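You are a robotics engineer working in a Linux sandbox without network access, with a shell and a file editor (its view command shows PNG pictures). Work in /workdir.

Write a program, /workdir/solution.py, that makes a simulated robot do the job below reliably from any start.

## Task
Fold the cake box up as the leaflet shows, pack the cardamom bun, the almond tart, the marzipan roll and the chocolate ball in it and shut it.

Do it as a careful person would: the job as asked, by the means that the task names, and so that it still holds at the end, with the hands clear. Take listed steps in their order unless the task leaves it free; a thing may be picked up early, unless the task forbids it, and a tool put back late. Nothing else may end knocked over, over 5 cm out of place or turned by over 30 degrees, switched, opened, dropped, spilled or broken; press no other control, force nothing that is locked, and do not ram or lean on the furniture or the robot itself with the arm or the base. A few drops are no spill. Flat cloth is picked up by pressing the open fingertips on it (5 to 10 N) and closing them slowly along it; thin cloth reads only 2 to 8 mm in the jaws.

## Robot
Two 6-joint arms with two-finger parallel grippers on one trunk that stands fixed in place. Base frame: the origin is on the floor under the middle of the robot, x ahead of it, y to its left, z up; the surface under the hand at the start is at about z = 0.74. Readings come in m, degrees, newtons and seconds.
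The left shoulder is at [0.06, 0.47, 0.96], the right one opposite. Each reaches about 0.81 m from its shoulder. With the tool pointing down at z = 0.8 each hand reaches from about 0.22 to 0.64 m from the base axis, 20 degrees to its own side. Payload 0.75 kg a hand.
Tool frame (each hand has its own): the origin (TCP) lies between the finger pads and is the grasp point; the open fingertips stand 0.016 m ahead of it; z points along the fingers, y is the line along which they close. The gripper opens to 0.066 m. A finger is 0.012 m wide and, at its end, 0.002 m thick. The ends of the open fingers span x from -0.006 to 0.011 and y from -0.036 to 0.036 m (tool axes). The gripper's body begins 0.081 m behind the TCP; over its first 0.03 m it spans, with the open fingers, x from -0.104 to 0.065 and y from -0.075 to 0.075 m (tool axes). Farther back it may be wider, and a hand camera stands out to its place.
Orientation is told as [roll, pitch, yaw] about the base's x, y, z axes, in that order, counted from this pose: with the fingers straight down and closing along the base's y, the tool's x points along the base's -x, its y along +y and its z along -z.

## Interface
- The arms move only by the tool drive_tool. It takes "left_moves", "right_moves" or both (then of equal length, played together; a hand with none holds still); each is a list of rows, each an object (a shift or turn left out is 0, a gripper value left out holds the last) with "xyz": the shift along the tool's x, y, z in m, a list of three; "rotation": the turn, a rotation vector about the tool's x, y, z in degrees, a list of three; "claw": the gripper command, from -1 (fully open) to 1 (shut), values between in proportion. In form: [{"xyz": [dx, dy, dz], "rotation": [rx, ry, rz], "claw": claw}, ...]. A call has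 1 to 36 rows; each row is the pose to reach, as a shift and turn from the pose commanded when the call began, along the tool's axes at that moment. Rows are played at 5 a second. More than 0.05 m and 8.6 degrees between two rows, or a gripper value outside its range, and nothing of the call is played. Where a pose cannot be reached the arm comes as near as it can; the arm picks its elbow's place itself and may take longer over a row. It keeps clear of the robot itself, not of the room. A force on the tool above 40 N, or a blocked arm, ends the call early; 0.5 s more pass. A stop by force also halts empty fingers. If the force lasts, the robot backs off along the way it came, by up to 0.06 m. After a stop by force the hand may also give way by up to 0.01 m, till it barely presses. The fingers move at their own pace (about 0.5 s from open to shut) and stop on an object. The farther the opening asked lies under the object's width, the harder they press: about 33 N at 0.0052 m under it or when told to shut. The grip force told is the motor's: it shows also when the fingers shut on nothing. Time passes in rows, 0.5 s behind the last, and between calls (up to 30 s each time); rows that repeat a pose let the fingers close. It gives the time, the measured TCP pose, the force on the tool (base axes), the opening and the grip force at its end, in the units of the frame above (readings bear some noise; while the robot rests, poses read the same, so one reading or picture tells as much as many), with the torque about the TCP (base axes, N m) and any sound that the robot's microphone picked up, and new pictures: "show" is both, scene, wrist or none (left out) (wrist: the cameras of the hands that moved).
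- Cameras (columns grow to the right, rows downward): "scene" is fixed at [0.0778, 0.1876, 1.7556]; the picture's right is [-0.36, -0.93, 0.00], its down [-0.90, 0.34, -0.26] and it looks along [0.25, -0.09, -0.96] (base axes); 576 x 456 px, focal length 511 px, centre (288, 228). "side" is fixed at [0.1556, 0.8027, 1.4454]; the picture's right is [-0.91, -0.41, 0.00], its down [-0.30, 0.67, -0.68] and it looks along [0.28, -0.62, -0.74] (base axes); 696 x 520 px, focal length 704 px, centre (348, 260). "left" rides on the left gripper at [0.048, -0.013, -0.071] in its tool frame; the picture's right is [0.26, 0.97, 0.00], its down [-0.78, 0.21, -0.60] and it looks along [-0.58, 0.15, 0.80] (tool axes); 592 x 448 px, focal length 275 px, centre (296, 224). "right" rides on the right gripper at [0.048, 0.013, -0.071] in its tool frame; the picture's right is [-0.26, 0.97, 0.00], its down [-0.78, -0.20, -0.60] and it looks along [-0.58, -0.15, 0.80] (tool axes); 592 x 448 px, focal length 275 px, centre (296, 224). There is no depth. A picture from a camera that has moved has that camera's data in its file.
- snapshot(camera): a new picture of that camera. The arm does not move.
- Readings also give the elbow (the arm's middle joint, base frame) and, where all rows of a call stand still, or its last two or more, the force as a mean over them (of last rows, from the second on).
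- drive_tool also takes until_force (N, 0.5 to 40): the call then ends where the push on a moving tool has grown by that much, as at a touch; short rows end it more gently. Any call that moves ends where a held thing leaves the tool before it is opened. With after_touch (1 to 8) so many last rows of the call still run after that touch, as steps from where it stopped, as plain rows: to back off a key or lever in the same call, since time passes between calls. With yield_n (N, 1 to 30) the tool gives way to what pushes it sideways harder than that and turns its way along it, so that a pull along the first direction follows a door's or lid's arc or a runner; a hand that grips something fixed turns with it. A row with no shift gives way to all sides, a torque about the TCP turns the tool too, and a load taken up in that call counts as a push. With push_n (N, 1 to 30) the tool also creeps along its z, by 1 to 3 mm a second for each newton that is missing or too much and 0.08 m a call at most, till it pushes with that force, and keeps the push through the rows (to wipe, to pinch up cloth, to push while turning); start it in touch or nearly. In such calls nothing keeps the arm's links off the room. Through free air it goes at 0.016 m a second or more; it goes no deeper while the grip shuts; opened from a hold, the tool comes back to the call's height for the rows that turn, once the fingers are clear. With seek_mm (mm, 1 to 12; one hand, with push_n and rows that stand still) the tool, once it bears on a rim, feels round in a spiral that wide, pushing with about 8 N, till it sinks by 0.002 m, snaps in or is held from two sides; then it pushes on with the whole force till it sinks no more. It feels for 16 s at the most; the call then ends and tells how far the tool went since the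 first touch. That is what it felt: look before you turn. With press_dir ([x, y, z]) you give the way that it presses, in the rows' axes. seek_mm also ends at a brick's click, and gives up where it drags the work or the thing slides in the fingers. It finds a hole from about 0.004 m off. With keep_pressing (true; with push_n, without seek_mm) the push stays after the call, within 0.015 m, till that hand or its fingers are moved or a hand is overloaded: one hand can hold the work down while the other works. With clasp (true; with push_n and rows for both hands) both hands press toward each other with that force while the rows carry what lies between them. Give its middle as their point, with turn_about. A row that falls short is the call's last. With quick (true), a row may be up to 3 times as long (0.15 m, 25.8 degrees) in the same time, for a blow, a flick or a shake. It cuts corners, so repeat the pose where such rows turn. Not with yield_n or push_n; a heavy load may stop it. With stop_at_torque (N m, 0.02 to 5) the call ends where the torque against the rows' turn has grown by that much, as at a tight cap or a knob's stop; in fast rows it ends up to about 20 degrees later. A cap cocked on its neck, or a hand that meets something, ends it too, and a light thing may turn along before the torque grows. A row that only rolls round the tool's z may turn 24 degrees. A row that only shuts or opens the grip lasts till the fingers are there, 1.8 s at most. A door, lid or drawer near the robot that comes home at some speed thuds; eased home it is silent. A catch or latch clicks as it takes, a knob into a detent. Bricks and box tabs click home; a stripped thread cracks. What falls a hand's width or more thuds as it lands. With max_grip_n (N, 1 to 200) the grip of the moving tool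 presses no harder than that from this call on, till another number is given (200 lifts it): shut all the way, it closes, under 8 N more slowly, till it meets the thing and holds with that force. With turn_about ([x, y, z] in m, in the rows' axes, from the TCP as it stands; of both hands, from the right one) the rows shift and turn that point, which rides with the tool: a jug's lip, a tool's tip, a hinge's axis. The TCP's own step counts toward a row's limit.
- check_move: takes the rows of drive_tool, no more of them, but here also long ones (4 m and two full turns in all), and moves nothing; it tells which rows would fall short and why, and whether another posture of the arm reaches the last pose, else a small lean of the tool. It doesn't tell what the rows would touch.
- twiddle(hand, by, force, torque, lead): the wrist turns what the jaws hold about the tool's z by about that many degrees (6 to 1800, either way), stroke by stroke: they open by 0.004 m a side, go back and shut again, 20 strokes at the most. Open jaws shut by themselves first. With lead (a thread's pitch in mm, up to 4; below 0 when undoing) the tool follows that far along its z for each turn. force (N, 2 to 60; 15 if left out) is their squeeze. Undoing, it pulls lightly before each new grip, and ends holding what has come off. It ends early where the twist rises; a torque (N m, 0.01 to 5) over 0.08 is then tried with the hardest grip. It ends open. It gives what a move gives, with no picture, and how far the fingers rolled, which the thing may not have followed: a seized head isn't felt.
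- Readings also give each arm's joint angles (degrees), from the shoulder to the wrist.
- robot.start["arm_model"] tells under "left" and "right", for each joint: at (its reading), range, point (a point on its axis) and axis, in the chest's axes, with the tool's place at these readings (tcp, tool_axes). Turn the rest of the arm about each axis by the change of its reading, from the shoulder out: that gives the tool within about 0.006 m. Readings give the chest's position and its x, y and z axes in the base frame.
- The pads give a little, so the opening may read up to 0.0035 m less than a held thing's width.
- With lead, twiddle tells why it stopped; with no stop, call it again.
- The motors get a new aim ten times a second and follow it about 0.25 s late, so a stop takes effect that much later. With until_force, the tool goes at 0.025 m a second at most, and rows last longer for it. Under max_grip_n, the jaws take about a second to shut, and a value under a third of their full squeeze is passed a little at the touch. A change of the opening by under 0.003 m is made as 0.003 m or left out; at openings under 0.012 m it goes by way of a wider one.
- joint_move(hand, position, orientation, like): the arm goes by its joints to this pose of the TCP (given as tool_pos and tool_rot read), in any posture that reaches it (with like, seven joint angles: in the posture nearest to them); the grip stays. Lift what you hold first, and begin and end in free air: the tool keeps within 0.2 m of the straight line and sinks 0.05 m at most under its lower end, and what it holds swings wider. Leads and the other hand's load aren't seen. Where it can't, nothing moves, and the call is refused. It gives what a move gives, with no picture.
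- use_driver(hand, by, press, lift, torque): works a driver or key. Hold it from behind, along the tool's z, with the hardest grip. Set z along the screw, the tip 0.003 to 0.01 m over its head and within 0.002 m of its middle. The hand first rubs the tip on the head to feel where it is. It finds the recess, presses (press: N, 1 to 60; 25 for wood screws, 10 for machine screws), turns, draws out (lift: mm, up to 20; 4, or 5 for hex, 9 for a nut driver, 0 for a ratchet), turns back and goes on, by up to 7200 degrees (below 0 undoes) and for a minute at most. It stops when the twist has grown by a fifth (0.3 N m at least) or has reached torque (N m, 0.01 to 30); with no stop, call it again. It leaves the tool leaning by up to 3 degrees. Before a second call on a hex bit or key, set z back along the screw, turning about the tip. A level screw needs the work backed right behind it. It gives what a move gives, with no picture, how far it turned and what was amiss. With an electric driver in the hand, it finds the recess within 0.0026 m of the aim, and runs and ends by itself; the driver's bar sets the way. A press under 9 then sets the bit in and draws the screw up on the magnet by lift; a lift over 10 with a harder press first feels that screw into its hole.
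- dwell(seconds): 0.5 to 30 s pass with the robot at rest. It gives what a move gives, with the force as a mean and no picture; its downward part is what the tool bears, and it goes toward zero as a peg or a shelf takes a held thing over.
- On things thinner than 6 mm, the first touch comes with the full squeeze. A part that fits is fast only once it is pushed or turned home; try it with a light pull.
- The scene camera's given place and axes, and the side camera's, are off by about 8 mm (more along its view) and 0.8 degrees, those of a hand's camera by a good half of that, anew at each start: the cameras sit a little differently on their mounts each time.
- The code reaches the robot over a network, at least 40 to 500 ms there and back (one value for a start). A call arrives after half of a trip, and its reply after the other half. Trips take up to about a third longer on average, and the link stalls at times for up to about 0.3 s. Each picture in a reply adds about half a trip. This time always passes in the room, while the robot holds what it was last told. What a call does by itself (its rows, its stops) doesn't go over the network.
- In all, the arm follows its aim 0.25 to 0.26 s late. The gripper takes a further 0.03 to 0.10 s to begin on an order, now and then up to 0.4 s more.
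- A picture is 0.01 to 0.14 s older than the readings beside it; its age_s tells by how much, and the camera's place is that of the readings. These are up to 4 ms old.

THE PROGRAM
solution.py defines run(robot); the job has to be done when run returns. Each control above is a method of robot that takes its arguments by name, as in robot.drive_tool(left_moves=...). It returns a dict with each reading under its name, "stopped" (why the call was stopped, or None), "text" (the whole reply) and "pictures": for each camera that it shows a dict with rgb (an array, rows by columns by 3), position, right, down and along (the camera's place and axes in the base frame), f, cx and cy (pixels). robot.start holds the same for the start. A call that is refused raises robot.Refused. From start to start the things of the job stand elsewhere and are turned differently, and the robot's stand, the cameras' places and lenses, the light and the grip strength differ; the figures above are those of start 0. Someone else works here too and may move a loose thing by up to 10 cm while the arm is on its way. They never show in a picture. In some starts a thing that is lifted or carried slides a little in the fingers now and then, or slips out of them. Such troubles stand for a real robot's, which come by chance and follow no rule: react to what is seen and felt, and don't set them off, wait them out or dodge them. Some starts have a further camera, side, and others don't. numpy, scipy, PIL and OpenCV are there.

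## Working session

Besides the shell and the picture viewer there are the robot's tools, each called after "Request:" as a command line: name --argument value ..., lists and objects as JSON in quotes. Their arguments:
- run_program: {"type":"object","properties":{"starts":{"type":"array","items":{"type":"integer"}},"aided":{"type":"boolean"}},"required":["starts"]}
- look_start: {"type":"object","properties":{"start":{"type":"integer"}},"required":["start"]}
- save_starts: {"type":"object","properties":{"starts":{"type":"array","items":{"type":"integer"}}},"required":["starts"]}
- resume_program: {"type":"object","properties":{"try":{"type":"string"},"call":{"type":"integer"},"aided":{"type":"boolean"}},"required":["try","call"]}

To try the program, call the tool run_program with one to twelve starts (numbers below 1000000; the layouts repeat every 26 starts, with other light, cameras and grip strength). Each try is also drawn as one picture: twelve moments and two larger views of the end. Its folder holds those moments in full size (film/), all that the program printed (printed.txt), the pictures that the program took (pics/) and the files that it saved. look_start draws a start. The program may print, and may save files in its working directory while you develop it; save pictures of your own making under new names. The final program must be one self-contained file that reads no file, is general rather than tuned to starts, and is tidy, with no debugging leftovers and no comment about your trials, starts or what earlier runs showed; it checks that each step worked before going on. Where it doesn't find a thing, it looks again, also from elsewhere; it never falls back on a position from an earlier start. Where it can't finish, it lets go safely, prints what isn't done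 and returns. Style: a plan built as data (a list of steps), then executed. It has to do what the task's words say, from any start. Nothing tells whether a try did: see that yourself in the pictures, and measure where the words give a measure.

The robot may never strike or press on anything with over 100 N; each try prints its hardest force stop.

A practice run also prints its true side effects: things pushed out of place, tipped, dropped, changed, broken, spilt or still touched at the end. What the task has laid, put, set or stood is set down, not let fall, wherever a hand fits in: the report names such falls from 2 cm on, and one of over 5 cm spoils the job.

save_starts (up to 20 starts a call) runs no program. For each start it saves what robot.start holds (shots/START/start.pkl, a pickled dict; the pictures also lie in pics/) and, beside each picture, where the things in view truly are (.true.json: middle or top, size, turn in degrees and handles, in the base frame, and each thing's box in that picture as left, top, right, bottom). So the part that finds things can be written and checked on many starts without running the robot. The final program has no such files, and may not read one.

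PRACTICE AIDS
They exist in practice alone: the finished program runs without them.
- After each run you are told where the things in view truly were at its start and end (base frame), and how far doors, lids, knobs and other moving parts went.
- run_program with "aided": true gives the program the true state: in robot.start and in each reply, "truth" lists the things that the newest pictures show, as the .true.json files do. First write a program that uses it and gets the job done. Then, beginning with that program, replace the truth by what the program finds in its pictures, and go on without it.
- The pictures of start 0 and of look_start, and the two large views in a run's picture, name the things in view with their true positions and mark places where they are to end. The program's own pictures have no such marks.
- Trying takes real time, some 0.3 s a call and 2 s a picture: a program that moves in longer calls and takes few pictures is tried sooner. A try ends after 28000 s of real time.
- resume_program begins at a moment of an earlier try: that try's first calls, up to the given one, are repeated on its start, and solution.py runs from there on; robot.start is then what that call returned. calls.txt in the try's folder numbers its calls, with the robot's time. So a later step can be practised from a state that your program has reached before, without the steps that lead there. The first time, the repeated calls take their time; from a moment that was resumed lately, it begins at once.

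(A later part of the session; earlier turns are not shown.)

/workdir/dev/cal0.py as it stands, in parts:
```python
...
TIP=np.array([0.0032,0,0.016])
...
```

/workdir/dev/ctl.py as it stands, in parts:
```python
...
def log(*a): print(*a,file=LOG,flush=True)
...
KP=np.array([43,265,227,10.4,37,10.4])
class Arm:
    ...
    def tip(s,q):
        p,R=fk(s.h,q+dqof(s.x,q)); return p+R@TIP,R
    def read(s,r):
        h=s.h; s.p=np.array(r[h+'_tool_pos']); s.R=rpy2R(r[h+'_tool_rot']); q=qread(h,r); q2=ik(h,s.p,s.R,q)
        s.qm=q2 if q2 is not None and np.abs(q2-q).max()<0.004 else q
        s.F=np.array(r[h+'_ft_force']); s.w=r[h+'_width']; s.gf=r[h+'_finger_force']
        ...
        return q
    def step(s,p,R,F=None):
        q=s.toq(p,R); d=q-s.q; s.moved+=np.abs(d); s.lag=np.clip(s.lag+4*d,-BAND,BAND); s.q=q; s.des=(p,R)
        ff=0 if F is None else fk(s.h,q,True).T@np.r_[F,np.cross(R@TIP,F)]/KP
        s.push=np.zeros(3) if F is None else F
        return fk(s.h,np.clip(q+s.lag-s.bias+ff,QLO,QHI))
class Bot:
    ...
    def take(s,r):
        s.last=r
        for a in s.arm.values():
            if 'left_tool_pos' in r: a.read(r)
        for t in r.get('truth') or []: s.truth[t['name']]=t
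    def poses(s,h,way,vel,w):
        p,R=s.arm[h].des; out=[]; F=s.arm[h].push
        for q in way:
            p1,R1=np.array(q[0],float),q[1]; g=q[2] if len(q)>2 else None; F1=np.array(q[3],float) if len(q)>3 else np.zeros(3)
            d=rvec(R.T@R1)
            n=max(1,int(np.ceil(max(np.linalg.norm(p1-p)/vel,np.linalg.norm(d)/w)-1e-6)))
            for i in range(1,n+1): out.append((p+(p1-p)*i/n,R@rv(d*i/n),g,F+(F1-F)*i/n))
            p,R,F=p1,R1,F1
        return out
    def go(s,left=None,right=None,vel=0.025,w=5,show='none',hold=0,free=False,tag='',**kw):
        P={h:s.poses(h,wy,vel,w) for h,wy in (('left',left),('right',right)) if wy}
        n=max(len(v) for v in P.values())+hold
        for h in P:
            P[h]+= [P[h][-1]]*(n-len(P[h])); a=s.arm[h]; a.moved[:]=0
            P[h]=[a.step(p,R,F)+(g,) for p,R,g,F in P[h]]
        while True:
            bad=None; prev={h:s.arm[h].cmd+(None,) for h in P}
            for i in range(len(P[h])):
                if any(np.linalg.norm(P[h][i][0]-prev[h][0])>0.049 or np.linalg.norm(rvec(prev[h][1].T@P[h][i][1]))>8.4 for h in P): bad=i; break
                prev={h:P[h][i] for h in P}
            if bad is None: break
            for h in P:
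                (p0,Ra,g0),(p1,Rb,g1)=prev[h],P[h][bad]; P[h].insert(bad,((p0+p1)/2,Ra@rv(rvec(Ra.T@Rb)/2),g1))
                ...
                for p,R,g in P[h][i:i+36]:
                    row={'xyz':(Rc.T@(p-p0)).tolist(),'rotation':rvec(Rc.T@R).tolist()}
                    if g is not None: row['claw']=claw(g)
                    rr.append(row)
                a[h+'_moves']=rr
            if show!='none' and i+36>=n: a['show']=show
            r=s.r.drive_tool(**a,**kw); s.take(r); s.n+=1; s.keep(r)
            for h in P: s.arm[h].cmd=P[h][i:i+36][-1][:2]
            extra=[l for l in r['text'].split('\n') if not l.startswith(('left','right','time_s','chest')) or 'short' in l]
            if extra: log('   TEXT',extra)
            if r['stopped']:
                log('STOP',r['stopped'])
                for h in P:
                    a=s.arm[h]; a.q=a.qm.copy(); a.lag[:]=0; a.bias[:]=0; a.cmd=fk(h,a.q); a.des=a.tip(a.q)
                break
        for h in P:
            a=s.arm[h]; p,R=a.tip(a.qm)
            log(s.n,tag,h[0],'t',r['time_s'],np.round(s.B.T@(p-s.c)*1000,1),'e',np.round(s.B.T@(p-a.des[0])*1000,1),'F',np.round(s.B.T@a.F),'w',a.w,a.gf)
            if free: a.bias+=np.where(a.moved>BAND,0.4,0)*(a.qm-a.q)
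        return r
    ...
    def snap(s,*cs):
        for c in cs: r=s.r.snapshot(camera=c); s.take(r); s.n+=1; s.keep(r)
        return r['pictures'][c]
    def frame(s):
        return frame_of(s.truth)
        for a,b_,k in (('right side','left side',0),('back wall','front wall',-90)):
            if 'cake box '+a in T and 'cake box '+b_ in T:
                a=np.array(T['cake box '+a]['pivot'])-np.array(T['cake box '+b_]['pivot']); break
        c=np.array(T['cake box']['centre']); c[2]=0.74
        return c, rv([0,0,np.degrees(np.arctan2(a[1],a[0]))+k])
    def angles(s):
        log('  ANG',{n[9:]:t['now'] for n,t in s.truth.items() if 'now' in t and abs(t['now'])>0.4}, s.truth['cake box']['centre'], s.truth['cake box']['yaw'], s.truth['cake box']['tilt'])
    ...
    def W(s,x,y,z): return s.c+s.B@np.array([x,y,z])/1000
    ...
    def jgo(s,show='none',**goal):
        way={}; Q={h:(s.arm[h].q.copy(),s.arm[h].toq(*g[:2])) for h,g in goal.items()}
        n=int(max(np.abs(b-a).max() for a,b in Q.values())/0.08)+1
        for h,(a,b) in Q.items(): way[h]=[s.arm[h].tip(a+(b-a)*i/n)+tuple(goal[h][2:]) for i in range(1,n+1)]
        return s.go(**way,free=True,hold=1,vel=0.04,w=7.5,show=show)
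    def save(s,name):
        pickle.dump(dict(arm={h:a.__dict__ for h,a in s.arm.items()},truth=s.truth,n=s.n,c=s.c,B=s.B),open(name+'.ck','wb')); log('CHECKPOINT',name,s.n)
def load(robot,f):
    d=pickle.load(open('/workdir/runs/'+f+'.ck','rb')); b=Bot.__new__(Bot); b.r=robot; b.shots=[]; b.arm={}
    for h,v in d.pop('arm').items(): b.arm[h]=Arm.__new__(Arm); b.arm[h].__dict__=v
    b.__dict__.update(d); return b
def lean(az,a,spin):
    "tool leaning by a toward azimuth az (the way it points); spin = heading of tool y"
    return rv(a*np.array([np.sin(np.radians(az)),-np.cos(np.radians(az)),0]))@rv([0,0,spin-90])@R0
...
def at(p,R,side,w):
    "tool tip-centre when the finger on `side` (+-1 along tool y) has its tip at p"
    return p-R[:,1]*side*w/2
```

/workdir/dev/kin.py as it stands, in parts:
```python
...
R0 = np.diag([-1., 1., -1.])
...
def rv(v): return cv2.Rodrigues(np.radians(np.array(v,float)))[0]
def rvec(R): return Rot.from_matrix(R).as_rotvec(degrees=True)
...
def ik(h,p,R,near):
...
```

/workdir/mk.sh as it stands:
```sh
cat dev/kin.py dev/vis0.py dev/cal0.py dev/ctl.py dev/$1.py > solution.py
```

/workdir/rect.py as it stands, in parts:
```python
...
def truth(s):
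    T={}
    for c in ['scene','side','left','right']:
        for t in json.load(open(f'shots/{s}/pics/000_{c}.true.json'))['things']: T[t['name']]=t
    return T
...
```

View /workdir/runs/011_start19/film.png

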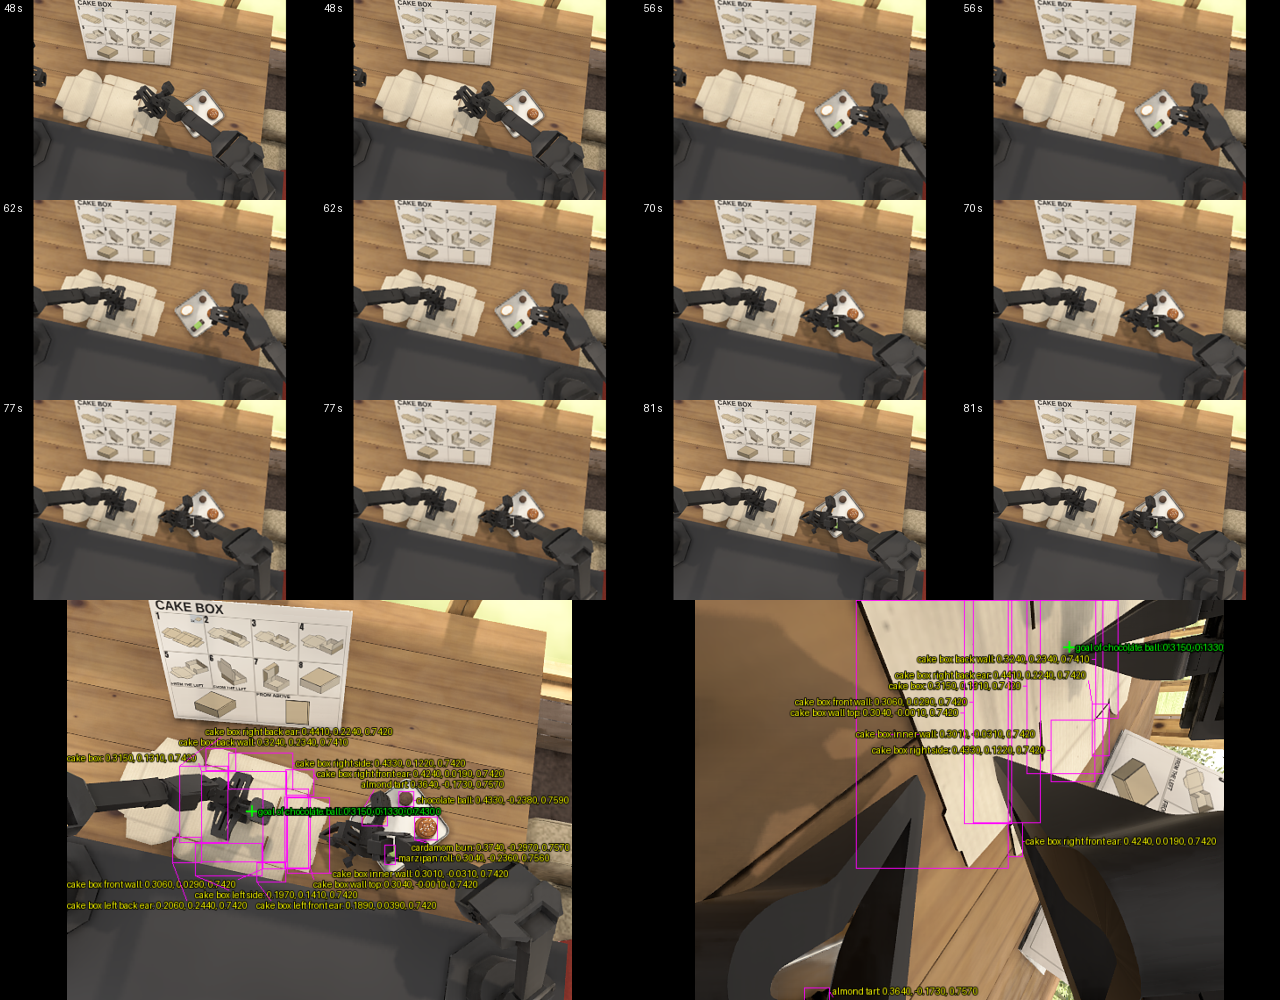

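```bash
cd /workdir; python3 - <<'E'
s=open('dev/ctl.py').read()
s=s.replace("""    def step(s,p,R,F=None):""","""    def step(s,p,R,F=None,off=0):""")
s=s.replace("np.cross(R@TIP,F)]/KP","np.cross(R@(TIP+[0,off,0]),F)]/KP")
a=s.index("    def poses("); b=s.index("    def go(")
s=s[:a]+'''    def poses(s,h,way,vel,w):
        "way points: (p,R,grip,F,off): p is the place of the point `off` along tool y from the tips' middle"
        p,R=s.arm[h].des; out=[]; F=s.arm[h].push
        for q in way:
            p1,R1=np.array(q[0],float),q[1]; g=q[2] if len(q)>2 else None; F1=np.array(q[3],float) if len(q)>3 and q[3] is not None else np.zeros(3); off=q[4] if len(q)>4 else 0
            d=rvec(R.T@R1); p=p+R[:,1]*off
            n=max(1,int(np.ceil(max(np.linalg.norm(p1-p)/vel,np.linalg.norm(d)/w)-1e-6)))
            for i in range(1,n+1): Ri=R@rv(d*i/n); out.append((p+(p1-p)*i/n-Ri[:,1]*off,Ri,g,F+(F1-F)*i/n,off))
            p,R,F=p1-R1[:,1]*off,R1,F1
        return out
'''+s[b:]
s=s.replace("P[h]=[a.step(p,R,F)+(g,) for p,R,g,F in P[h]]","a.off=P[h][-1][4]; P[h]=[a.step(p,R,F,o)+(g,) for p,R,g,F,o in P[h]]")
s=s.replace("""            log(s.n,tag,h[0],'t',r['time_s'],np.round(s.B.T@(p-s.c)*1000,1),'e',np.round(s.B.T@(p-a.des[0])*1000,1),""","""            log(s.n,tag,h[0],r['time_s'],np.round(s.B.T@(p+R[:,1]*np.sign(a.off)*a.w/2-s.c)*1000,1),'e',np.round(s.B.T@(p-a.des[0])*1000,1),np.round(s.B.T@rvec(R@a.des[1].T),1),""")
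s=s.replace("extra=[l for l in r['text'].split('\\n') if not l.startswith(('left','right','time_s','chest'))","extra=[l for l in r['text'].split('\\n') if not l.startswith(('left','right','time_s','chest','stops so far'))")
open('dev/ctl.py','w').write(s)
E
cat > dev/e8.py <<'E'
def run(robot):
    b=load(robot,'007_start19/cal'); W=b.W; B=b.B
    b.jgo(right=(np.array([0.30,-0.30,0.95]),R0))
    O=lambda a: b.B@lean(0,a,0)
    F=[0,0,-16]
    def ang(): return b.truth['cake box right side']['now']
    for k,(g,top) in enumerate(((5,30),(5,45),(5,45))):
        if k: b.snap('scene'); b.c,b.B=b.frame(); b.angles()
        a0=np.radians(ang()); edge=91.4+53.5*np.cos(a0); xi=min(87,edge-61); R=O(-2.5); p=W(xi,0,3)
        b.jgo(left=(at(p+[0,0,.06],R,-1,.066),R,0.066))
        b.go(left=[(p+[0,0,.01],R,None,None,-.033)],free=True,hold=1)
        b.go(left=[(p,R,None,None,-.033),(p,R,None,F,-.033)],vel=.004,hold=1)
        w=(edge-xi)/1000
        b.go(left=[(p,R,0.0,F,-w/2)],hold=6+int((66-w*1000)/1.5),max_grip_n=g,show='wrist'); b.angles()
        for a in (top*.5,top):
            R=O(a); b.go(left=[(p,R,None,F,-w/2)],w=6,show='wrist',tag=f'a{a}'); b.angles()
        b.go(left=[(p,R,0.066,F,-.033)],hold=2,show='wrist'); b.angles()
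        b.go(left=[(p+[0,0,.06],R,None,None,-.033)],hold=2,show='wrist'); b.angles()
        b.save(f's{k}')
E
./mk.sh e8
```

```text
(no output)
```

Request:
resume_program --try "007_start19" --call 15 --aided true

```text
start 19: the program ran to its end; ended at 111 s after 27 calls; force stops 0; side effects: none; picture: runs/012_start19/film.png
truly, at the start (base frame, m): cake box middle [0.314, 0.13, 0.741], turned -5.0 degrees; cardamom bun middle [0.374, -0.297, 0.757], turned 47.0 degrees; cake box inside top [0.314, 0.132, 0.743], turned -5.0 degrees; almond tart middle [0.364, -0.173, 0.757], turned 131.0 degrees; marzipan roll middle [0.304, -0.236, 0.756], turned 142.0 degrees; chocolate ball middle [0.433, -0.238, 0.759], turned 47.0 degrees; cake box front wall middle [0.305, 0.027, 0.741], turned to -0.0 degrees (shut 90.0, open 0.0); cake box wall top middle [0.303, -0.002, 0.741], turned to -0.0 degrees (shut 90.0, open 0.0); cake box right front ear middle [0.423, 0.018, 0.741], turned to -0.0 degrees (shut 90.0, open 0.0); cake box right side middle [0.432, 0.12, 0.741], turned to -0.0 degrees (shut 90.0, open 0.0); cake box inner wall middle [0.3, -0.032, 0.741], turned to -0.0 degrees (shut 90.0, open 0.0); cake box left front ear middle [0.188, 0.038, 0.741], turned to -0.0 degrees (shut 90.0, open 0.0); cake box back wall middle [0.323, 0.233, 0.741], turned to -0.0 degrees (shut 90.0, open 0.0); cake box left side middle [0.196, 0.14, 0.741], turned to -0.0 degrees (shut 90.0, open 0.0); cake box right back ear middle [0.44, 0.223, 0.741], turned to 0.0 degrees (shut 90.0, open 0.0); cake tray middle [0.367, -0.235, 0.745], turned 47.0 degrees
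truly, at the end (base frame, m): cake box middle [0.29, 0.135, 0.742], turned -4.0 degrees; cardamom bun middle [0.374, -0.297, 0.757], turned 47.0 degrees; cake box inside top [0.29, 0.137, 0.743], turned -4.0 degrees; almond tart middle [0.364, -0.173, 0.757], turned 131.0 degrees; marzipan roll middle [0.304, -0.236, 0.756], turned 142.0 degrees; chocolate ball middle [0.433, -0.238, 0.759], turned 47.0 degrees; cake box right side middle [0.407, 0.126, 0.742], turned to 0.2 degrees (shut 90.0, open 0.0); cake box right back ear middle [0.415, 0.229, 0.742], turned to 0.1 degrees (shut 90.0, open 0.0); cake box right front ear middle [0.4, 0.024, 0.742], turned to 0.1 degrees (shut 90.0, open 0.0); cake box back wall middle [0.297, 0.238, 0.741], turned to -0.0 degrees (shut 90.0, open 0.0); cake box front wall middle [0.282, 0.032, 0.742], turned to 0.1 degrees (shut 90.0, open 0.0); cake box wall top middle [0.28, 0.002, 0.742], turned to -0.0 degrees (shut 90.0, open 0.0); cake box inner wall middle [0.278, -0.027, 0.742], turned to -0.0 degrees (shut 90.0, open 0.0); cake box right lid wing middle [0.411, 0.331, 0.742], turned to 0.0 degrees (shut 90.0, open 0.0); cake box leaflet middle [0.643, 0.17, 0.873], turned -82.0 degrees; cake box left side middle [0.172, 0.143, 0.742], turned to 0.0 degrees (shut 90.0, open 0.0)
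truly, parts that move: cake box front wall turns from 90 (shut) to 0 (open) degrees: -0 at the start, -0 to 0.1 on the way, 0.1 at the end; cake box wall top turns from 90 (shut) to 0 (open) degrees: -0 at the start, -0 to -0 on the way, -0 at the end; cake box right front ear turns from 90 (shut) to 0 (open) degrees: -0 at the start, -0 to 0.1 on the way, 0.1 at the end; cake box right side turns from 90 (shut) to 0 (open) degrees: -0 at the start, -0 to 0.4 on the way, 0.2 at the end; cake box inner wall turns from 90 (shut) to 0 (open) degrees: -0 at the start, -0 to -0 on the way, -0 at the end; cake box left front ear turns from 90 (shut) to 0 (open) degrees: -0 at the start, -0 to -0 on the way, -0 at the end; cake box back wall turns from 90 (shut) to 0 (open) degrees: -0 at the start, -0 to -0 on the way, -0 at the end; cake box left side turns from 90 (shut) to 0 (open) degrees: -0 at the start, -0 to -0 on the way, 0 at the end
```

```bash
cd /workdir; cut -c1-200 $(ls -d runs/* | tail -1)/log.txt
```

```text
16  r 56.4 [  18.8 -427.9  215.2] e [-2.8  2.   5.2] [ 1.2 -0.8  0.1] F [10.  9.  0.] w 0.066 0.1
17  l 60.2 [115.9  -0.5  57. ] e [-0.9 -0.5 -4.6] [0.5 0.4 0. ] F [-12.  11.   2.] w 0.066 0.1
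18  l 61.6 [82.6 -0.5  9.9] e [-1.3 -0.6 -3. ] [ 0.1 -0.  -0.2] F [ 4. -2.  4.] w 0.066 0.1
19  l 63.4 [82.4 -0.3  2.3] e [-1.5 -0.7 -0.3] [ 0.4 -0.6 -0.7] F [ 7. -6. 26.] w 0.066 0.3
20  l 66.2 [82.4 -0.4  2.5] e [-1.1 -0.9 -0. ] [ 0.8 -0.9 -0.9] F [ 8. -8. 15.] w 0.0618 6.5
  ANG {} [0.314, 0.13, 0.741] -5.0 0
21 a15.0 l 68.5 [83.5  0.1  3. ] e [-8.6  0.5 -2.7] [-0.   1.3  0.9] F [ 6. -8.  9.] w 0.0437 0.1
  ANG {} [0.315, 0.13, 0.741] -4.0 0
22 a30 l 70.5 [91.3  1.8  4.5] e [-13.4   2.1 -10.8] [-1.   2.4  2.6] F [ 4. -4. -1.] w 0.0127 0.1
  ANG {} [0.32, 0.13, 0.742] -3.0 0
23  l 72.1 [79.   2.2  3.8] e [-4.9  3.8 -0.2] [-1.2  1.6  2.5] F [-0.  3.  6.] w 0.065 0.1
  ANG {} [0.309, 0.13, 0.741] -4.0 0
24  l 74.0 [84.8  2.  62.5] e [ 1.   2.2 -0.6] [0.4 0.2 0.6] F [-1.  2. -8.] w 0.066 0.0
  ANG {} [0.307, 0.132, 0.741] -4.0 0
CHECKPOINT s0 24
  ANG {} [0.307, 0.132, 0.741] -4.0 0
26  l 77.4 [114.7  -0.9  60.1] e [-2.2 -0.9 -1.5] [ 0.3  0.3 -0.1] F [-14.  10.   1.] w 0.066 0.1
27  l 78.8 [83.4 -0.7 12. ] e [-0.5 -0.7 -1. ] [ 0.1  0.1 -0.1] F [ 3. -3.  5.] w 0.066 0.1
28  l 80.6 [83.3 -0.2  2.2] e [-0.6 -0.4 -0.5] [ 0.3 -0.4 -0.5] F [ 7. -8. 24.] w 0.066 0.4
29  l 83.4 [83.8 -0.3  2.7] e [-1.  -0.6  0.1] [ 0.6 -0.6 -0.7] F [ 2. -4. 13.] w 0.0591 5.5
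  ANG {} [0.307, 0.132, 0.741] -4.0 0
30 a22.5 l 85.8 [84.   0.6  3.4] e [-10.    1.3  -4.4] [-0.7  1.7  1.9] F [ 3. -5.  3.] w 0.0387 0.1
  ANG {} [0.307, 0.132, 0.741] -4.0 0
31 a45 l 87.8 [90.2  7.7  4.2] e [-15.2   7.7 -20.4] [-1.3  4.1  3.3] F [ 3. -1.  6.] w 0.0 0.1
  ANG {} [0.308, 0.133, 0.741] -3.0 0
32  l 89.3 [85.9  7.   4.1] e [ 1.5  8.9 -0.8] [-1.4  1.9  3.4] F [ 3.  3. 21.] w 0.0628 0.0
  ANG {} [0.303, 0.133, 0.741] -3.0 0
33  l 91.3 [84.8  4.5 63.5] e [0.8 4.5 0.5] [ 0.4 -0.1  0.5] F [-0.  1. -8.] w 0.0657 0.0
  ANG {} [0.298, 0.134, 0.742] -4.0 0
CHECKPOINT s1 33
  ANG {} [0.298, 0.134, 0.742] -4.0 0
35  l 96.2 [115.1   0.1  61.4] e [-1.8  0.1 -0.2] [ 0.4  0.1 -0.1] F [-13.  11.   0.] w 0.0657 0.0
36  l 97.6 [84.  -0.2 12.2] e [-0.  -0.3 -0.6] [ 0.1 -0.2 -0.1] F [ 2. -2.  5.] w 0.0657 0.2
37  l 99.4 [83.9  0.1  2.2] e [-0.  -0.2 -0.5] [ 0.3 -0.5 -0.5] F [ 3. -5. 23.] w 0.066 0.6
38  l 102.2 [84.3  0.   2.5] e [-1.4 -0.3 -0.1] [ 0.6 -0.6 -0.7] F [ 2. -4. 14.] w 0.0574 4.4
  ANG {} [0.299, 0.134, 0.741] -4.0 0
39 a22.5 l 105.0 [87.8  1.   4. ] e [-10.5   1.5  -5.4] [-0.6  1.8  1.9] F [ 3. -4.  1.] w 0.0295 0.1
  ANG {} [0.301, 0.134, 0.742] -3.0 0
40 a45 l 106.8 [91.8  9.5  3.8] e [-13.7   9.5 -20.7] [-1.   4.6  3.7] F [ 4. -3.  5.] w 0.0 7.6
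  ANG {} [0.301, 0.134, 0.741] -3.0 0
41  l 108.3 [85.9  8.5  3.8] e [ 1.3 10.3 -1.3] [-1.4  1.8  3.4] F [ 1. 10. 18.] w 0.0621 0.0
  ANG {} [0.295, 0.134, 0.741] -4.0 0
42  l 110.2 [85.4  3.5 63.9] e [1.2 3.6 0.8] [ 0.1 -0.3  0.4] F [ 1.  2. -7.] w 0.0655 0.1
  ANG {} [0.29, 0.135, 0.742] -4.0 0
CHECKPOINT s2 42
```

```bash
cd /workdir; cat > dev/e8.py <<'E'
def run(robot):
    b=load(robot,'007_start19/cal'); W=b.W; B=b.B
    b.jgo(right=(np.array([0.30,-0.30,0.95]),R0))
    O=lambda a: b.B@lean(0,a,0)
    F=B@[0,0,-16]; F2=B@[-7,0,-16]
    def ang(): return b.truth['cake box right side']['now']
    for k,(g,top) in enumerate(((8,30),(8,45),(8,45))):
        if k: b.snap('scene'); b.c,b.B=b.frame(); b.angles()
        a0=np.radians(ang()); edge=91.4+53.5*np.cos(a0); xi=min(87,edge-61); R=O(-3.2); p=W(xi,0,3)
        b.jgo(left=(at(p+[0,0,.06],R,-1,.066),R,0.066))
        b.go(left=[(p+[0,0,.01],R,None,None,-.033)],free=True,hold=1)
        b.go(left=[(p,R,None,None,-.033),(p,R,None,F,-.033)],vel=.004,hold=1)
        w=(edge-xi)/1000
        b.go(left=[(p,R,0.0,F2,-w/2)],hold=5,max_grip_n=g,show='wrist'); b.angles()
        for a in (3,top*.5,top):
            R=O(a); p=p-b.B[:,0]*.003; b.go(left=[(p,R,None,F2,-w/2)],w=4,show='wrist',tag=f'a{a}'); b.angles()
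        b.go(left=[(p,R,0.066,F,-.033)],hold=2,show='wrist'); b.angles()
        b.go(left=[(p+[0,0,.06],R,None,None,-.033)],hold=2,show='wrist'); b.angles()
        b.save(f's{k}')
E
./mk.sh e8
```

```text
(no output)
```

Request:
resume_program --try "007_start19" --call 15 --aided true

```text
start 19: the program ran to its end; ended at 112 s after 30 calls; force stops 0; side effects: none; picture: runs/013_start19/film.png
truly, at the start (base frame, m): cake box middle [0.314, 0.13, 0.741], turned -5.0 degrees; cardamom bun middle [0.374, -0.297, 0.757], turned 47.0 degrees; cake box inside top [0.314, 0.132, 0.743], turned -5.0 degrees; almond tart middle [0.364, -0.173, 0.757], turned 131.0 degrees; marzipan roll middle [0.304, -0.236, 0.756], turned 142.0 degrees; chocolate ball middle [0.433, -0.238, 0.759], turned 47.0 degrees; cake box front wall middle [0.305, 0.027, 0.741], turned to -0.0 degrees (shut 90.0, open 0.0); cake box wall top middle [0.303, -0.002, 0.741], turned to -0.0 degrees (shut 90.0, open 0.0); cake box right front ear middle [0.423, 0.018, 0.741], turned to -0.0 degrees (shut 90.0, open 0.0); cake box right side middle [0.432, 0.12, 0.741], turned to -0.0 degrees (shut 90.0, open 0.0); cake box inner wall middle [0.3, -0.032, 0.741], turned to -0.0 degrees (shut 90.0, open 0.0); cake box left front ear middle [0.188, 0.038, 0.741], turned to -0.0 degrees (shut 90.0, open 0.0); cake box back wall middle [0.323, 0.233, 0.741], turned to -0.0 degrees (shut 90.0, open 0.0); cake box left side middle [0.196, 0.14, 0.741], turned to -0.0 degrees (shut 90.0, open 0.0); cake box right back ear middle [0.44, 0.223, 0.741], turned to 0.0 degrees (shut 90.0, open 0.0); cake tray middle [0.367, -0.235, 0.745], turned 47.0 degrees
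truly, at the end (base frame, m): cake box middle [0.237, 0.142, 0.742], turned -5.0 degrees; cardamom bun middle [0.374, -0.297, 0.757], turned 47.0 degrees; cake box inside top [0.237, 0.143, 0.743], turned -5.0 degrees; almond tart middle [0.364, -0.173, 0.757], turned 131.0 degrees; marzipan roll middle [0.304, -0.236, 0.756], turned 142.0 degrees; chocolate ball middle [0.433, -0.238, 0.759], turned 47.0 degrees; cake box right side middle [0.354, 0.131, 0.749], turned to 16.7 degrees (shut 90.0, open 0.0); cake box right front ear middle [0.344, 0.029, 0.749], turned to 0.0 degrees (shut 90.0, open 0.0); cake box right back ear middle [0.363, 0.233, 0.749], turned to 0.1 degrees (shut 90.0, open 0.0); cake box front wall middle [0.228, 0.039, 0.741], turned to -0.0 degrees (shut 90.0, open 0.0); cake box back wall middle [0.247, 0.244, 0.742], turned to 0.0 degrees (shut 90.0, open 0.0); cake box wall top middle [0.225, 0.009, 0.741], turned to 0.0 degrees (shut 90.0, open 0.0); cake box inner wall middle [0.222, -0.02, 0.742], turned to 0.0 degrees (shut 90.0, open 0.0); cake box right lid wing middle [0.363, 0.335, 0.742], turned to 0.0 degrees (shut 90.0, open 0.0); cake tray middle [0.367, -0.235, 0.745], turned 47.0 degrees; cake box lid middle [0.256, 0.342, 0.742], turned to -0.0 degrees (shut 90.0, open 0.0)
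truly, parts that move: cake box front wall turns from 90 (shut) to 0 (open) degrees: -0 at the start, -0 to 0.1 on the way, -0 at the end; cake box wall top turns from 90 (shut) to 0 (open) degrees: -0 at the start, -0 to -0 on the way, 0 at the end; cake box right front ear turns from 90 (shut) to 0 (open) degrees: -0 at the start, -0 to -0 on the way, 0 at the end; cake box right side turns from 90 (shut) to 0 (open) degrees: -0 at the start, -0 to 43 on the way, 16.7 at the end; cake box inner wall turns from 90 (shut) to 0 (open) degrees: -0 at the start, -0 to -0 on the way, 0 at the end; cake box left front ear turns from 90 (shut) to 0 (open) degrees: -0 at the start, -0 to -0 on the way, 0 at the end; cake box back wall turns from 90 (shut) to 0 (open) degrees: -0 at the start, -0 to -0 on the way, 0 at the end; cake box left side turns from 90 (shut) to 0 (open) degrees: -0 at the start, -0 to -0 on the way, -0 at the end
```

```bash
cd /workdir; cut -c1-200 $(ls -d runs/* | tail -1)/log.txt | grep -v '^\S*  l'
```

```text
16  r 56.4 [  18.8 -427.9  215.2] e [-2.8  2.   5.2] [ 1.2 -0.8  0.1] F [10.  9.  0.] w 0.066 0.1
  ANG {} [0.302, 0.13, 0.742] -6.0 0
21 a3 l 67.2 [ 54.8 -15.3   2.5] e [-28.2 -15.6  -2.1] [-0.4  3.1 -0.5] F [15. -7. 10.] w 0.0567 5.9
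  ANG {'right side': 2.8} [0.281, 0.128, 0.741] -9.0 0
22 a15.0 l 69.2 [ 50.7 -15.7   3.3] e [-29.4 -15.   -2.2] [-1.1  3.8  1.1] F [14. -8. 11.] w 0.0556 6.2
  ANG {'right side': 15.1} [0.276, 0.126, 0.741] -7.0 0
23 a30 l 71.0 [ 50.5 -16.    3.7] e [-34.2 -14.7  -6.5] [-2.7  4.1  3. ] F [ 3. -5. 13.] w 0.037 0.1
  ANG {} [0.275, 0.126, 0.741] -7.0 0
  ANG {} [0.288, 0.131, 0.741] -5.0 0
  ANG {} [0.288, 0.133, 0.742] -5.0 0
CHECKPOINT s0 25
  ANG {} [0.288, 0.133, 0.742] -5.0 0
  ANG {} [0.289, 0.132, 0.742] -5.0 0
31 a3 l 85.0 [ 54.5 -14.5   2.9] e [-26.7 -14.6  -1.6] [-0.7  2.8 -0.2] F [8. 1. 9.] w 0.0604 7.9
  ANG {'right side': 3.2} [0.264, 0.131, 0.741] -7.0 0
32 a22.5 l 87.6 [ 52.8 -15.6   3.5] e [-35.4 -14.6  -5.2] [-1.8  4.   2.4] F [ 2. -0.  8.] w 0.0378 0.0
  ANG {'right side': 1.1} [0.26, 0.128, 0.741] -6.0 0
33 a45 l 89.7 [ 59.8 -11.6   3.7] e [-36.6 -11.6 -20.9] [-2.9  5.7  2. ] F [ 3. -7. 12.] w 0.0 0.1
  ANG {'right side': 1.1} [0.267, 0.129, 0.741] -4.0 0
  ANG {'right side': 1.1} [0.265, 0.13, 0.741] -5.0 0
  ANG {'right side': 1.1} [0.268, 0.135, 0.742] -4.0 0
CHECKPOINT s1 35
  ANG {'right side': 1.1} [0.268, 0.135, 0.742] -4.0 0
  ANG {'right side': 0.9} [0.254, 0.136, 0.742] -6.0 0
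41 a3 l 104.7 [ 58.7 -12.6   2.8] e [-27.3 -12.6  -1.8] [-0.5  3.  -0. ] F [13. -8.  7.] w 0.0507 4.6
  ANG {'right side': 4.1} [0.234, 0.135, 0.742] -8.0 0
42 a22.5 l 106.6 [ 55.2 -12.2   3.6] e [-27.1 -11.5  -2.8] [-1.5  3.1  1.2] F [12. -9.  8.] w 0.0503 8.2
  ANG {'right side': 23.1} [0.23, 0.134, 0.741] -6.0 0
43 a45 l 108.7 [ 54.1 -13.2   4.6] e [-23.4 -11.2  -3.7] [-4.   4.4  2.5] F [11. -5. 25.] w 0.0499 6.6
  ANG {'right side': 43.0} [0.23, 0.135, 0.741] -6.0 0
  ANG {'right side': 16.7} [0.232, 0.136, 0.742] -6.0 0
  ANG {'right side': 16.7} [0.237, 0.142, 0.742] -5.0 0
CHECKPOINT s2 45
```

```bash
cd /workdir
cat > dev/e9.py <<'E'
def run(robot):
    b=load(robot,'013_start19/s2'); W=b.W
    O=lambda a: b.B@lean(0,a,0)
    F=b.B@[0,0,-14]; F2=b.B@[-1.5,0,-14]
    def ang(): return b.truth['cake box right side']['now']
    for k,(g,top,wait) in enumerate(((6,40,25),(6,45,0),(8,30,0),(8,45,20))):
        b.snap('scene'); b.c,b.B=b.frame(); b.angles()
        a0=np.radians(ang()); edge=91.4+53.5*np.cos(a0); xi=87; R=O(0); p=W(xi,0,3)
        b.jgo(left=(at(p+[0,0,.07],R,-1,.066),R,0.066))
        b.go(left=[(p+[0,0,.01],R,None,None,-.033)],free=True,hold=1)
        b.go(left=[(p,R,None,None,-.033),(p,R,None,F,-.033)],vel=.004,hold=1)
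        w=(edge-xi)/1000
        b.go(left=[(p,R,0.0,F2,-.033+(.033-w/2)*i/6) for i in range(1,7)],hold=3,max_grip_n=g,show='wrist'); b.angles()
        for a in (top*.5,top):
            w=b.arm['left'].w+.003
            R=O(a); b.go(left=[(p,R,None,F2,-w/2)],w=4,show='wrist',tag=f'a{a}'); b.angles()
        if wait: robot.dwell(seconds=wait); b.snap('left'); b.angles()
        b.go(left=[(p,R,0.066,F,-.033)],hold=2,show='wrist'); b.angles()
        b.go(left=[(p-R[:,2]*.07,R,None,None,-.033)],hold=2,show='wrist'); b.angles()
        b.save(f's{k}')
    robot.dwell(seconds=30); b.snap('side'); b.angles()
E
./mk.sh e9; grep -c . runs/013_start19/calls.txt; tail -2 runs/013_start19/calls.txt | cut -c1-150
```

```text
45
44 110.3 s drive_tool
45 112.2 s drive_tool
```

Request:
resume_program --try "013_start19" --call 45 --aided true

```text
start 19: the program ran to its end; ended at 263 s after 42 calls; force stops 1, the hardest at 54 N; side effects: none; picture: runs/014_start19/film.png
truly, at the start (base frame, m): cake box middle [0.314, 0.13, 0.741], turned -5.0 degrees; cardamom bun middle [0.374, -0.297, 0.757], turned 47.0 degrees; cake box inside top [0.314, 0.132, 0.743], turned -5.0 degrees; almond tart middle [0.364, -0.173, 0.757], turned 131.0 degrees; marzipan roll middle [0.304, -0.236, 0.756], turned 142.0 degrees; chocolate ball middle [0.433, -0.238, 0.759], turned 47.0 degrees; cake box front wall middle [0.305, 0.027, 0.741], turned to -0.0 degrees (shut 90.0, open 0.0); cake box wall top middle [0.303, -0.002, 0.741], turned to -0.0 degrees (shut 90.0, open 0.0); cake box right front ear middle [0.423, 0.018, 0.741], turned to -0.0 degrees (shut 90.0, open 0.0); cake box right side middle [0.432, 0.12, 0.741], turned to -0.0 degrees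 (shut 90.0, open 0.0); cake box inner wall middle [0.3, -0.032, 0.741], turned to -0.0 degrees (shut 90.0, open 0.0); cake box left front ear middle [0.188, 0.038, 0.741], turned to -0.0 degrees (shut 90.0, open 0.0); cake box back wall middle [0.323, 0.233, 0.741], turned to -0.0 degrees (shut 90.0, open 0.0); cake box left side middle [0.196, 0.14, 0.741], turned to -0.0 degrees (shut 90.0, open 0.0); cake box right back ear middle [0.44, 0.223, 0.741], turned to 0.0 degrees (shut 90.0, open 0.0); cake tray middle [0.367, -0.235, 0.745], turned 47.0 degrees
truly, at the end (base frame, m): cake box middle [0.217, 0.149, 0.742], turned 2.0 degrees; cardamom bun middle [0.374, -0.297, 0.757], turned 47.0 degrees; cake box inside top [0.217, 0.151, 0.743], turned 2.0 degrees; almond tart middle [0.364, -0.173, 0.757], turned 131.0 degrees; marzipan roll middle [0.304, -0.236, 0.756], turned 142.0 degrees; chocolate ball middle [0.433, -0.238, 0.759], turned 47.0 degrees; cake box right side middle [0.329, 0.154, 0.758], turned to 38.9 degrees (shut 90.0, open 0.0); cake box right back ear middle [0.325, 0.256, 0.758], turned to 0.7 degrees (shut 90.0, open 0.0); cake box right front ear middle [0.333, 0.051, 0.758], turned to 0.1 degrees (shut 90.0, open 0.0); cake box back wall middle [0.213, 0.253, 0.742], turned to -0.0 degrees (shut 90.0, open 0.0); cake box front wall middle [0.221, 0.046, 0.742], turned to 0.3 degrees (shut 90.0, open 0.0); cake box wall top middle [0.222, 0.016, 0.742], turned to -0.0 degrees (shut 90.0, open 0.0); cake box inner wall middle [0.224, -0.013, 0.742], turned to -0.0 degrees (shut 90.0, open 0.0); cake box right lid wing middle [0.317, 0.358, 0.742], turned to 1.1 degrees (shut 90.0, open 0.0); cake box lid middle [0.21, 0.35, 0.741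], turned to 0.0 degrees (shut 90.0, open 0.0); cake tray middle [0.367, -0.235, 0.745], turned 47.0 degrees
truly, parts that move: cake box front wall turns from 90 (shut) to 0 (open) degrees: -0 at the start, -0 to 1.2 on the way, 0.3 at the end; cake box wall top turns from 90 (shut) to 0 (open) degrees: -0 at the start, -0 to -0 on the way, -0 at the end; cake box right front ear turns from 90 (shut) to 0 (open) degrees: -0 at the start, -0 to 0.1 on the way, 0.1 at the end; cake box right side turns from 90 (shut) to 0 (open) degrees: -0 at the start, -0 to 74.2 on the way, 38.9 at the end; cake box inner wall turns from 90 (shut) to 0 (open) degrees: -0 at the start, -0 to -0 on the way, -0 at the end; cake box left front ear turns from 90 (shut) to 0 (open) degrees: -0 at the start, -0 to 1.3 on the way, 1.3 at the end; cake box back wall turns from 90 (shut) to 0 (open) degrees: -0 at the start, -0.1 to 1.5 on the way, -0 at the end; cake box left side turns from 90 (shut) to 0 (open) degrees: -0 at the start, -0.3 to 2.6 on the way, 0.5 at the end
```

```bash
cd /workdir; cut -c1-200 $(ls -d runs/* | tail -1)/log.txt | grep -v '^\S*  l'
```

```text
  ANG {'right side': 16.7} [0.237, 0.142, 0.742] -5.0 0
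  ANG {'right side': 17.2} [0.238, 0.141, 0.741] -5.0 0
51 a20.0 l 125.1 [84.   0.3  3.8] e [-6.5  1.1 -1.1] [-0.4  1.4  1.6] F [ 9. -7.  6.] w 0.0529 4.4
  ANG {'right side': 37.9} [0.233, 0.139, 0.741] -4.0 0
52 a40 l 127.1 [82.9 -0.4  4.3] e [-6.2  1.1 -1.7] [-2.1  2.1  3. ] F [ 7. -3. 19.] w 0.0489 10.2
  ANG {'right side': 52.3} [0.227, 0.14, 0.741] -3.0 0
  ANG {'right side': 52.7} [0.226, 0.14, 0.741] -3.0 0
  ANG {'right side': 28.0} [0.226, 0.14, 0.741] -3.0 0
  ANG {'right side': 28.0} [0.226, 0.14, 0.742] -3.0 0
CHECKPOINT s0 55
  ANG {'right side': 28.0} [0.226, 0.14, 0.742] -3.0 0
  ANG {'right side': 28.8} [0.226, 0.14, 0.741] -3.0 0
61 a22.5 l 169.7 [87.4  2.   3.8] e [-3.3  3.  -1.3] [-0.6  1.4  2.6] F [13. -9.  2.] w 0.0442 5.0
  ANG {'right side': 51.8} [0.223, 0.142, 0.741] -2.0 0
62 a45 l 171.9 [86.3  1.9  4.4] e [-1.7  3.3 -0.8] [-2.   2.3  3.1] F [10. -3. 23.] w 0.0428 5.3
  ANG {'right side': 74.2} [0.223, 0.143, 0.741] -1.0 0
  ANG {'right side': 34.9} [0.222, 0.143, 0.741] -1.0 0
   TEXT ["left hand out of reach, approached as far as the arm can: row 2 (row 2: the arm would meet the robot's body; short by 0.021 m and 1.0 degrees)"]
  ANG {'right side': 34.9} [0.223, 0.144, 0.742] -1.0 0
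CHECKPOINT s1 64
  ANG {'right side': 34.9} [0.223, 0.144, 0.742] -1.0 0
   TEXT ['stopped in row 5 (left hand): the force on the tool passed its limit at 54 N (the readings are from after the stop); the commanded pose is now the measured one']
STOP stopped in row 5 (left hand): the force on the tool passed its limit at 54 N (the readings are from after the stop); the commanded pose is now the measured one
  ANG {'front wall': 0.9, 'right side': 13.8, 'back wall': 0.8, 'right back ear': 0.8, 'right lid wing': 1.0} [0.221, 0.144, 0.747] -1.0 3
70 a15.0 l 187.7 [90.7  3.2  3.7] e [2.1 3.7 0. ] [-0.3  0.5  1.2] F [17. -7.  5.] w 0.0495 6.1
  ANG {'front wall': 0.8, 'right side': 27.4, 'back wall': 0.7, 'right back ear': 0.8, 'right lid wing': 1.0} [0.22, 0.145, 0.747] 0.0 3
71 a30 l 189.4 [88.7  3.4  4.3] e [ 0.6  4.8 -0. ] [-1.1  1.3  2.9] F [15. -5.  7.] w 0.0495 6.2
  ANG {'front wall': 0.7, 'right side': 41.1, 'back wall': 0.5, 'left side': 2.2, 'right back ear': 0.8, 'right lid wing': 1.1} [0.219, 0.146, 0.746] 0.0 3
  ANG {'front wall': 0.7, 'right side': 26.4, 'left side': 2.6, 'right back ear': 0.8, 'right lid wing': 1.1} [0.219, 0.146, 0.746] 0.0 3
  ANG {'right side': 26.3, 'left front ear': 1.1, 'left side': 1.0, 'right back ear': 0.7, 'right lid wing': 1.1} [0.22, 0.147, 0.742] 1.0 0
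CHECKPOINT s2 73
  ANG {'right side': 26.3, 'left front ear': 1.1, 'left side': 1.0, 'right back ear': 0.7, 'right lid wing': 1.1} [0.22, 0.147, 0.742] 1.0 0
  ANG {'right side': 27.3, 'left front ear': 1.1, 'left side': 1.0, 'right back ear': 0.7, 'right lid wing': 1.1} [0.22, 0.147, 0.741] 1.0 0
79 a22.5 l 205.1 [89.7  2.   3.9] e [-1.5  2.9 -1.2] [-0.7  0.9  2.3] F [13. -9.  3.] w 0.0439 6.2
  ANG {'right side': 50.1, 'left front ear': 1.1, 'left side': 0.9, 'right back ear': 0.7, 'right lid wing': 1.1} [0.218, 0.148, 0.741] 1.0 0
80 a45 l 207.2 [87.6  2.2  4.1] e [ 0.3  3.5 -1.1] [-1.6  3.6  3.2] F [12. -4. 21.] w 0.0435 4.4
  ANG {'right side': 70.6, 'left front ear': 1.1, 'left side': 0.5, 'right back ear': 0.7, 'right lid wing': 1.1} [0.217, 0.149, 0.741] 2.0 0
  ANG {'right side': 71.0, 'left front ear': 1.1, 'left side': 0.5, 'right back ear': 0.7, 'right lid wing': 1.1} [0.217, 0.149, 0.741] 2.0 0
  ANG {'right side': 38.9, 'left front ear': 1.1, 'left side': 0.5, 'right back ear': 0.7, 'right lid wing': 1.1} [0.217, 0.149, 0.741] 2.0 0
   TEXT ["left hand out of reach, approached as far as the arm can: row 2 (row 2: the arm would meet the robot's body; short by 0.024 m and 2.0 degrees)"]
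  ANG {'right side': 38.9, 'left front ear': 1.1, 'left side': 0.5, 'right back ear': 0.7, 'right lid wing': 1.1} [0.217, 0.149, 0.742] 2.0 0
CHECKPOINT s3 83
  ANG {'right side': 38.9, 'left front ear': 1.3, 'left side': 0.5, 'right back ear': 0.7, 'right lid wing': 1.1} [0.217, 0.149, 0.742] 2.0 0
```

```bash
cd /workdir
cat > dev/e10.py <<'E'
def drag(b,goal,yaw,N=10):
    W=b.W; R=b.B@lean(0,0,0); p=W(20,0,3); F=[0,0,-N]
    b.jgo(left=(p+[0,0,.07],R,0.066)); b.go(left=[(p+[0,0,.01],R)],free=True,hold=1)
    b.go(left=[(p,R),(p,R,None,F)],vel=.004,hold=1)
    b.c=np.array([*goal,0.74]); b.B=rv([0,0,yaw]); R=b.B@lean(0,0,0); p=W(20,0,3)
    b.go(left=[(p,R,None,F)],vel=.012,w=3,hold=2,tag='drag')
    b.go(left=[(p,R),(p+[0,0,.08],R)],hold=1); b.snap('scene'); b.c,b.B=b.frame(); b.angles()
def run(robot):
    b=load(robot,'014_start19/s3'); W=b.W
    b.jgo(left=(np.array([0.30,0.2,0.9]),R0))
    b.snap('scene'); b.c,b.B=b.frame(); b.angles()
    drag(b,(0.35,0.17),0); b.save('dragged')
    O=lambda a: b.B@lean(0,a,0)
    def ang(): return b.truth['cake box right side']['now']
    def on(a,r): return W(91.4+r*np.cos(np.radians(a)),0,1.5+r*np.sin(np.radians(a)))
    a0=ang(); h=1.5+53.5*np.sin(np.radians(a0))-22
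    p=W(112,0,h); R=O(0)
    b.jgo(left=(p+[0,0,.06],R,0.066)); b.go(left=[(p,R)],free=True,hold=1,show='wrist'); b.angles()
    b.go(left=[(on(90,31)+(p-on(90,31))*(1-i/12),R,0.0) for i in range(1,13)],max_grip_n=12,hold=6,show='wrist',tag='grip'); b.angles()
    for a in (110,130,145):
        b.go(left=[(on(a,30),O(a-90))],w=4,hold=1,show='wrist',tag=f'a{a}'); b.angles()
    b.snap('side')
    robot.dwell(seconds=10)
    b.go(left=[(on(90,31),O(0))],w=4); b.go(left=[(on(90,31),O(0),0.05)],hold=2); b.go(left=[(on(90,80),O(0))],show='wrist'); b.angles(); b.save('over')
E
./mk.sh e10
```

```text
(no output)
```

```bash
cd /workdir; python3 - <<'E'
s=open('dev/ctl.py').read()
s=s.replace("    def save(s,name):","""    def sync(s,h,up=0.02):
        a=s.arm[h]; p=a.p+[0,0,up]; R=a.R; r=s.r.joint_move(hand=h,position=p.tolist(),orientation=Rot.from_matrix(R@R0.T).as_euler('xyz',degrees=True).tolist()); s.take(r); s.n+=1
        a.cmd=(p,R); a.q=ik(h,p,R,a.qm); a.lag[:]=0; a.bias[:]=0; a.des=a.tip(a.q); a.push=np.zeros(3); log('SYNC',a.p-p)
    def save(s,name):""")
open('dev/ctl.py','w').write(s)
s=open('dev/e10.py').read()
s=s.replace("    b.jgo(left=(np.array([0.30,0.2,0.9]),R0))","    b.sync('left',.04); b.jgo(left=(np.array([0.30,0.2,0.9]),R0))")
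open('dev/e10.py','w').write(s)
E
./mk.sh e10
```

```text
(no output)
```

Request:
resume_program --try "014_start19" --call 83 --aided true

```text
start 19: the program ran to its end; ended at 281 s after 20 calls; force stops 2, the hardest at 54 N; side effects: none; picture: runs/015_start19/film.png
truly, at the start (base frame, m): cake box middle [0.314, 0.13, 0.741], turned -5.0 degrees; cardamom bun middle [0.374, -0.297, 0.757], turned 47.0 degrees; cake box inside top [0.314, 0.132, 0.743], turned -5.0 degrees; almond tart middle [0.364, -0.173, 0.757], turned 131.0 degrees; marzipan roll middle [0.304, -0.236, 0.756], turned 142.0 degrees; chocolate ball middle [0.433, -0.238, 0.759], turned 47.0 degrees; cake box front wall middle [0.305, 0.027, 0.741], turned to -0.0 degrees (shut 90.0, open 0.0); cake box wall top middle [0.303, -0.002, 0.741], turned to -0.0 degrees (shut 90.0, open 0.0); cake box right front ear middle [0.423, 0.018, 0.741], turned to -0.0 degrees (shut 90.0, open 0.0); cake box right side middle [0.432, 0.12, 0.741], turned to -0.0 degrees (shut 90.0, open 0.0); cake box inner wall middle [0.3, -0.032, 0.741], turned to -0.0 degrees (shut 90.0, open 0.0); cake box left front ear middle [0.188, 0.038, 0.741], turned to -0.0 degrees (shut 90.0, open 0.0); cake box back wall middle [0.323, 0.233, 0.741], turned to -0.0 degrees (shut 90.0, open 0.0); cake box left side middle [0.196, 0.14, 0.741], turned to -0.0 degrees (shut 90.0, open 0.0); cake box right back ear middle [0.44, 0.223, 0.741], turned to 0.0 degrees (shut 90.0, open 0.0); cake tray middle [0.367, -0.235, 0.745], turned 47.0 degrees
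truly, at the end (base frame, m): cake box middle [0.326, 0.071, 0.742], turned 53.0 degrees; cardamom bun middle [0.374, -0.298, 0.757], turned 46.0 degrees; cake box inside top [0.324, 0.072, 0.743], turned 53.0 degrees; almond tart middle [0.365, -0.174, 0.757], turned 130.0 degrees; marzipan roll middle [0.305, -0.236, 0.756], turned 141.0 degrees; chocolate ball middle [0.434, -0.239, 0.759], turned 46.0 degrees; cake box right side middle [0.394, 0.163, 0.755], turned to 30.2 degrees (shut 90.0, open 0.0); cake box right back ear middle [0.311, 0.224, 0.755], turned to 0.6 degrees (shut 90.0, open 0.0); cake box right front ear middle [0.476, 0.102, 0.755], turned to -0.1 degrees (shut 90.0, open 0.0); cake box back wall middle [0.243, 0.133, 0.742], turned to 0.0 degrees (shut 90.0, open 0.0); cake box front wall middle [0.409, 0.01, 0.742], turned to 0.2 degrees (shut 90.0, open 0.0); cake box wall top middle [0.433, -0.008, 0.742], turned to -0.1 degrees (shut 90.0, open 0.0); cake box right lid wing middle [0.225, 0.279, 0.742], turned to 0.9 degrees (shut 90.0, open 0.0); cake box leaflet middle [0.643, 0.17, 0.873], turned -82.0 degrees; cake box inner wall middle [0.456, -0.026, 0.742], turned to -0.1 degrees (shut 90.0, open 0.0); cake tray middle [0.368, -0.236, 0.745], turned 46.0 degrees
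truly, parts that move: cake box front wall turns from 90 (shut) to 0 (open) degrees: -0 at the start, -0.4 to 1.2 on the way, 0.2 at the end; cake box wall top turns from 90 (shut) to 0 (open) degrees: -0 at the start, -0.3 to -0 on the way, -0.1 at the end; cake box right front ear turns from 90 (shut) to 0 (open) degrees: -0 at the start, -0.1 to 0.1 on the way, -0.1 at the end; cake box right side turns from 90 (shut) to 0 (open) degrees: -0 at the start, -0 to 74.2 on the way, 30.2 at the end; cake box inner wall turns from 90 (shut) to 0 (open) degrees: -0 at the start, -0.2 to -0 on the way, -0.1 at the end; cake box left front ear turns from 90 (shut) to 0 (open) degrees: -0 at the start, -0 to 0.2 on the way, 0.2 at the end; cake box back wall turns from 90 (shut) to 0 (open) degrees: -0 at the start, -7.9 to 1.5 on the way, 0 at the end; cake box left side turns from 90 (shut) to 0 (open) degrees: -0 at the start, -0 to 1.1 on the way, 0.8 at the end
```

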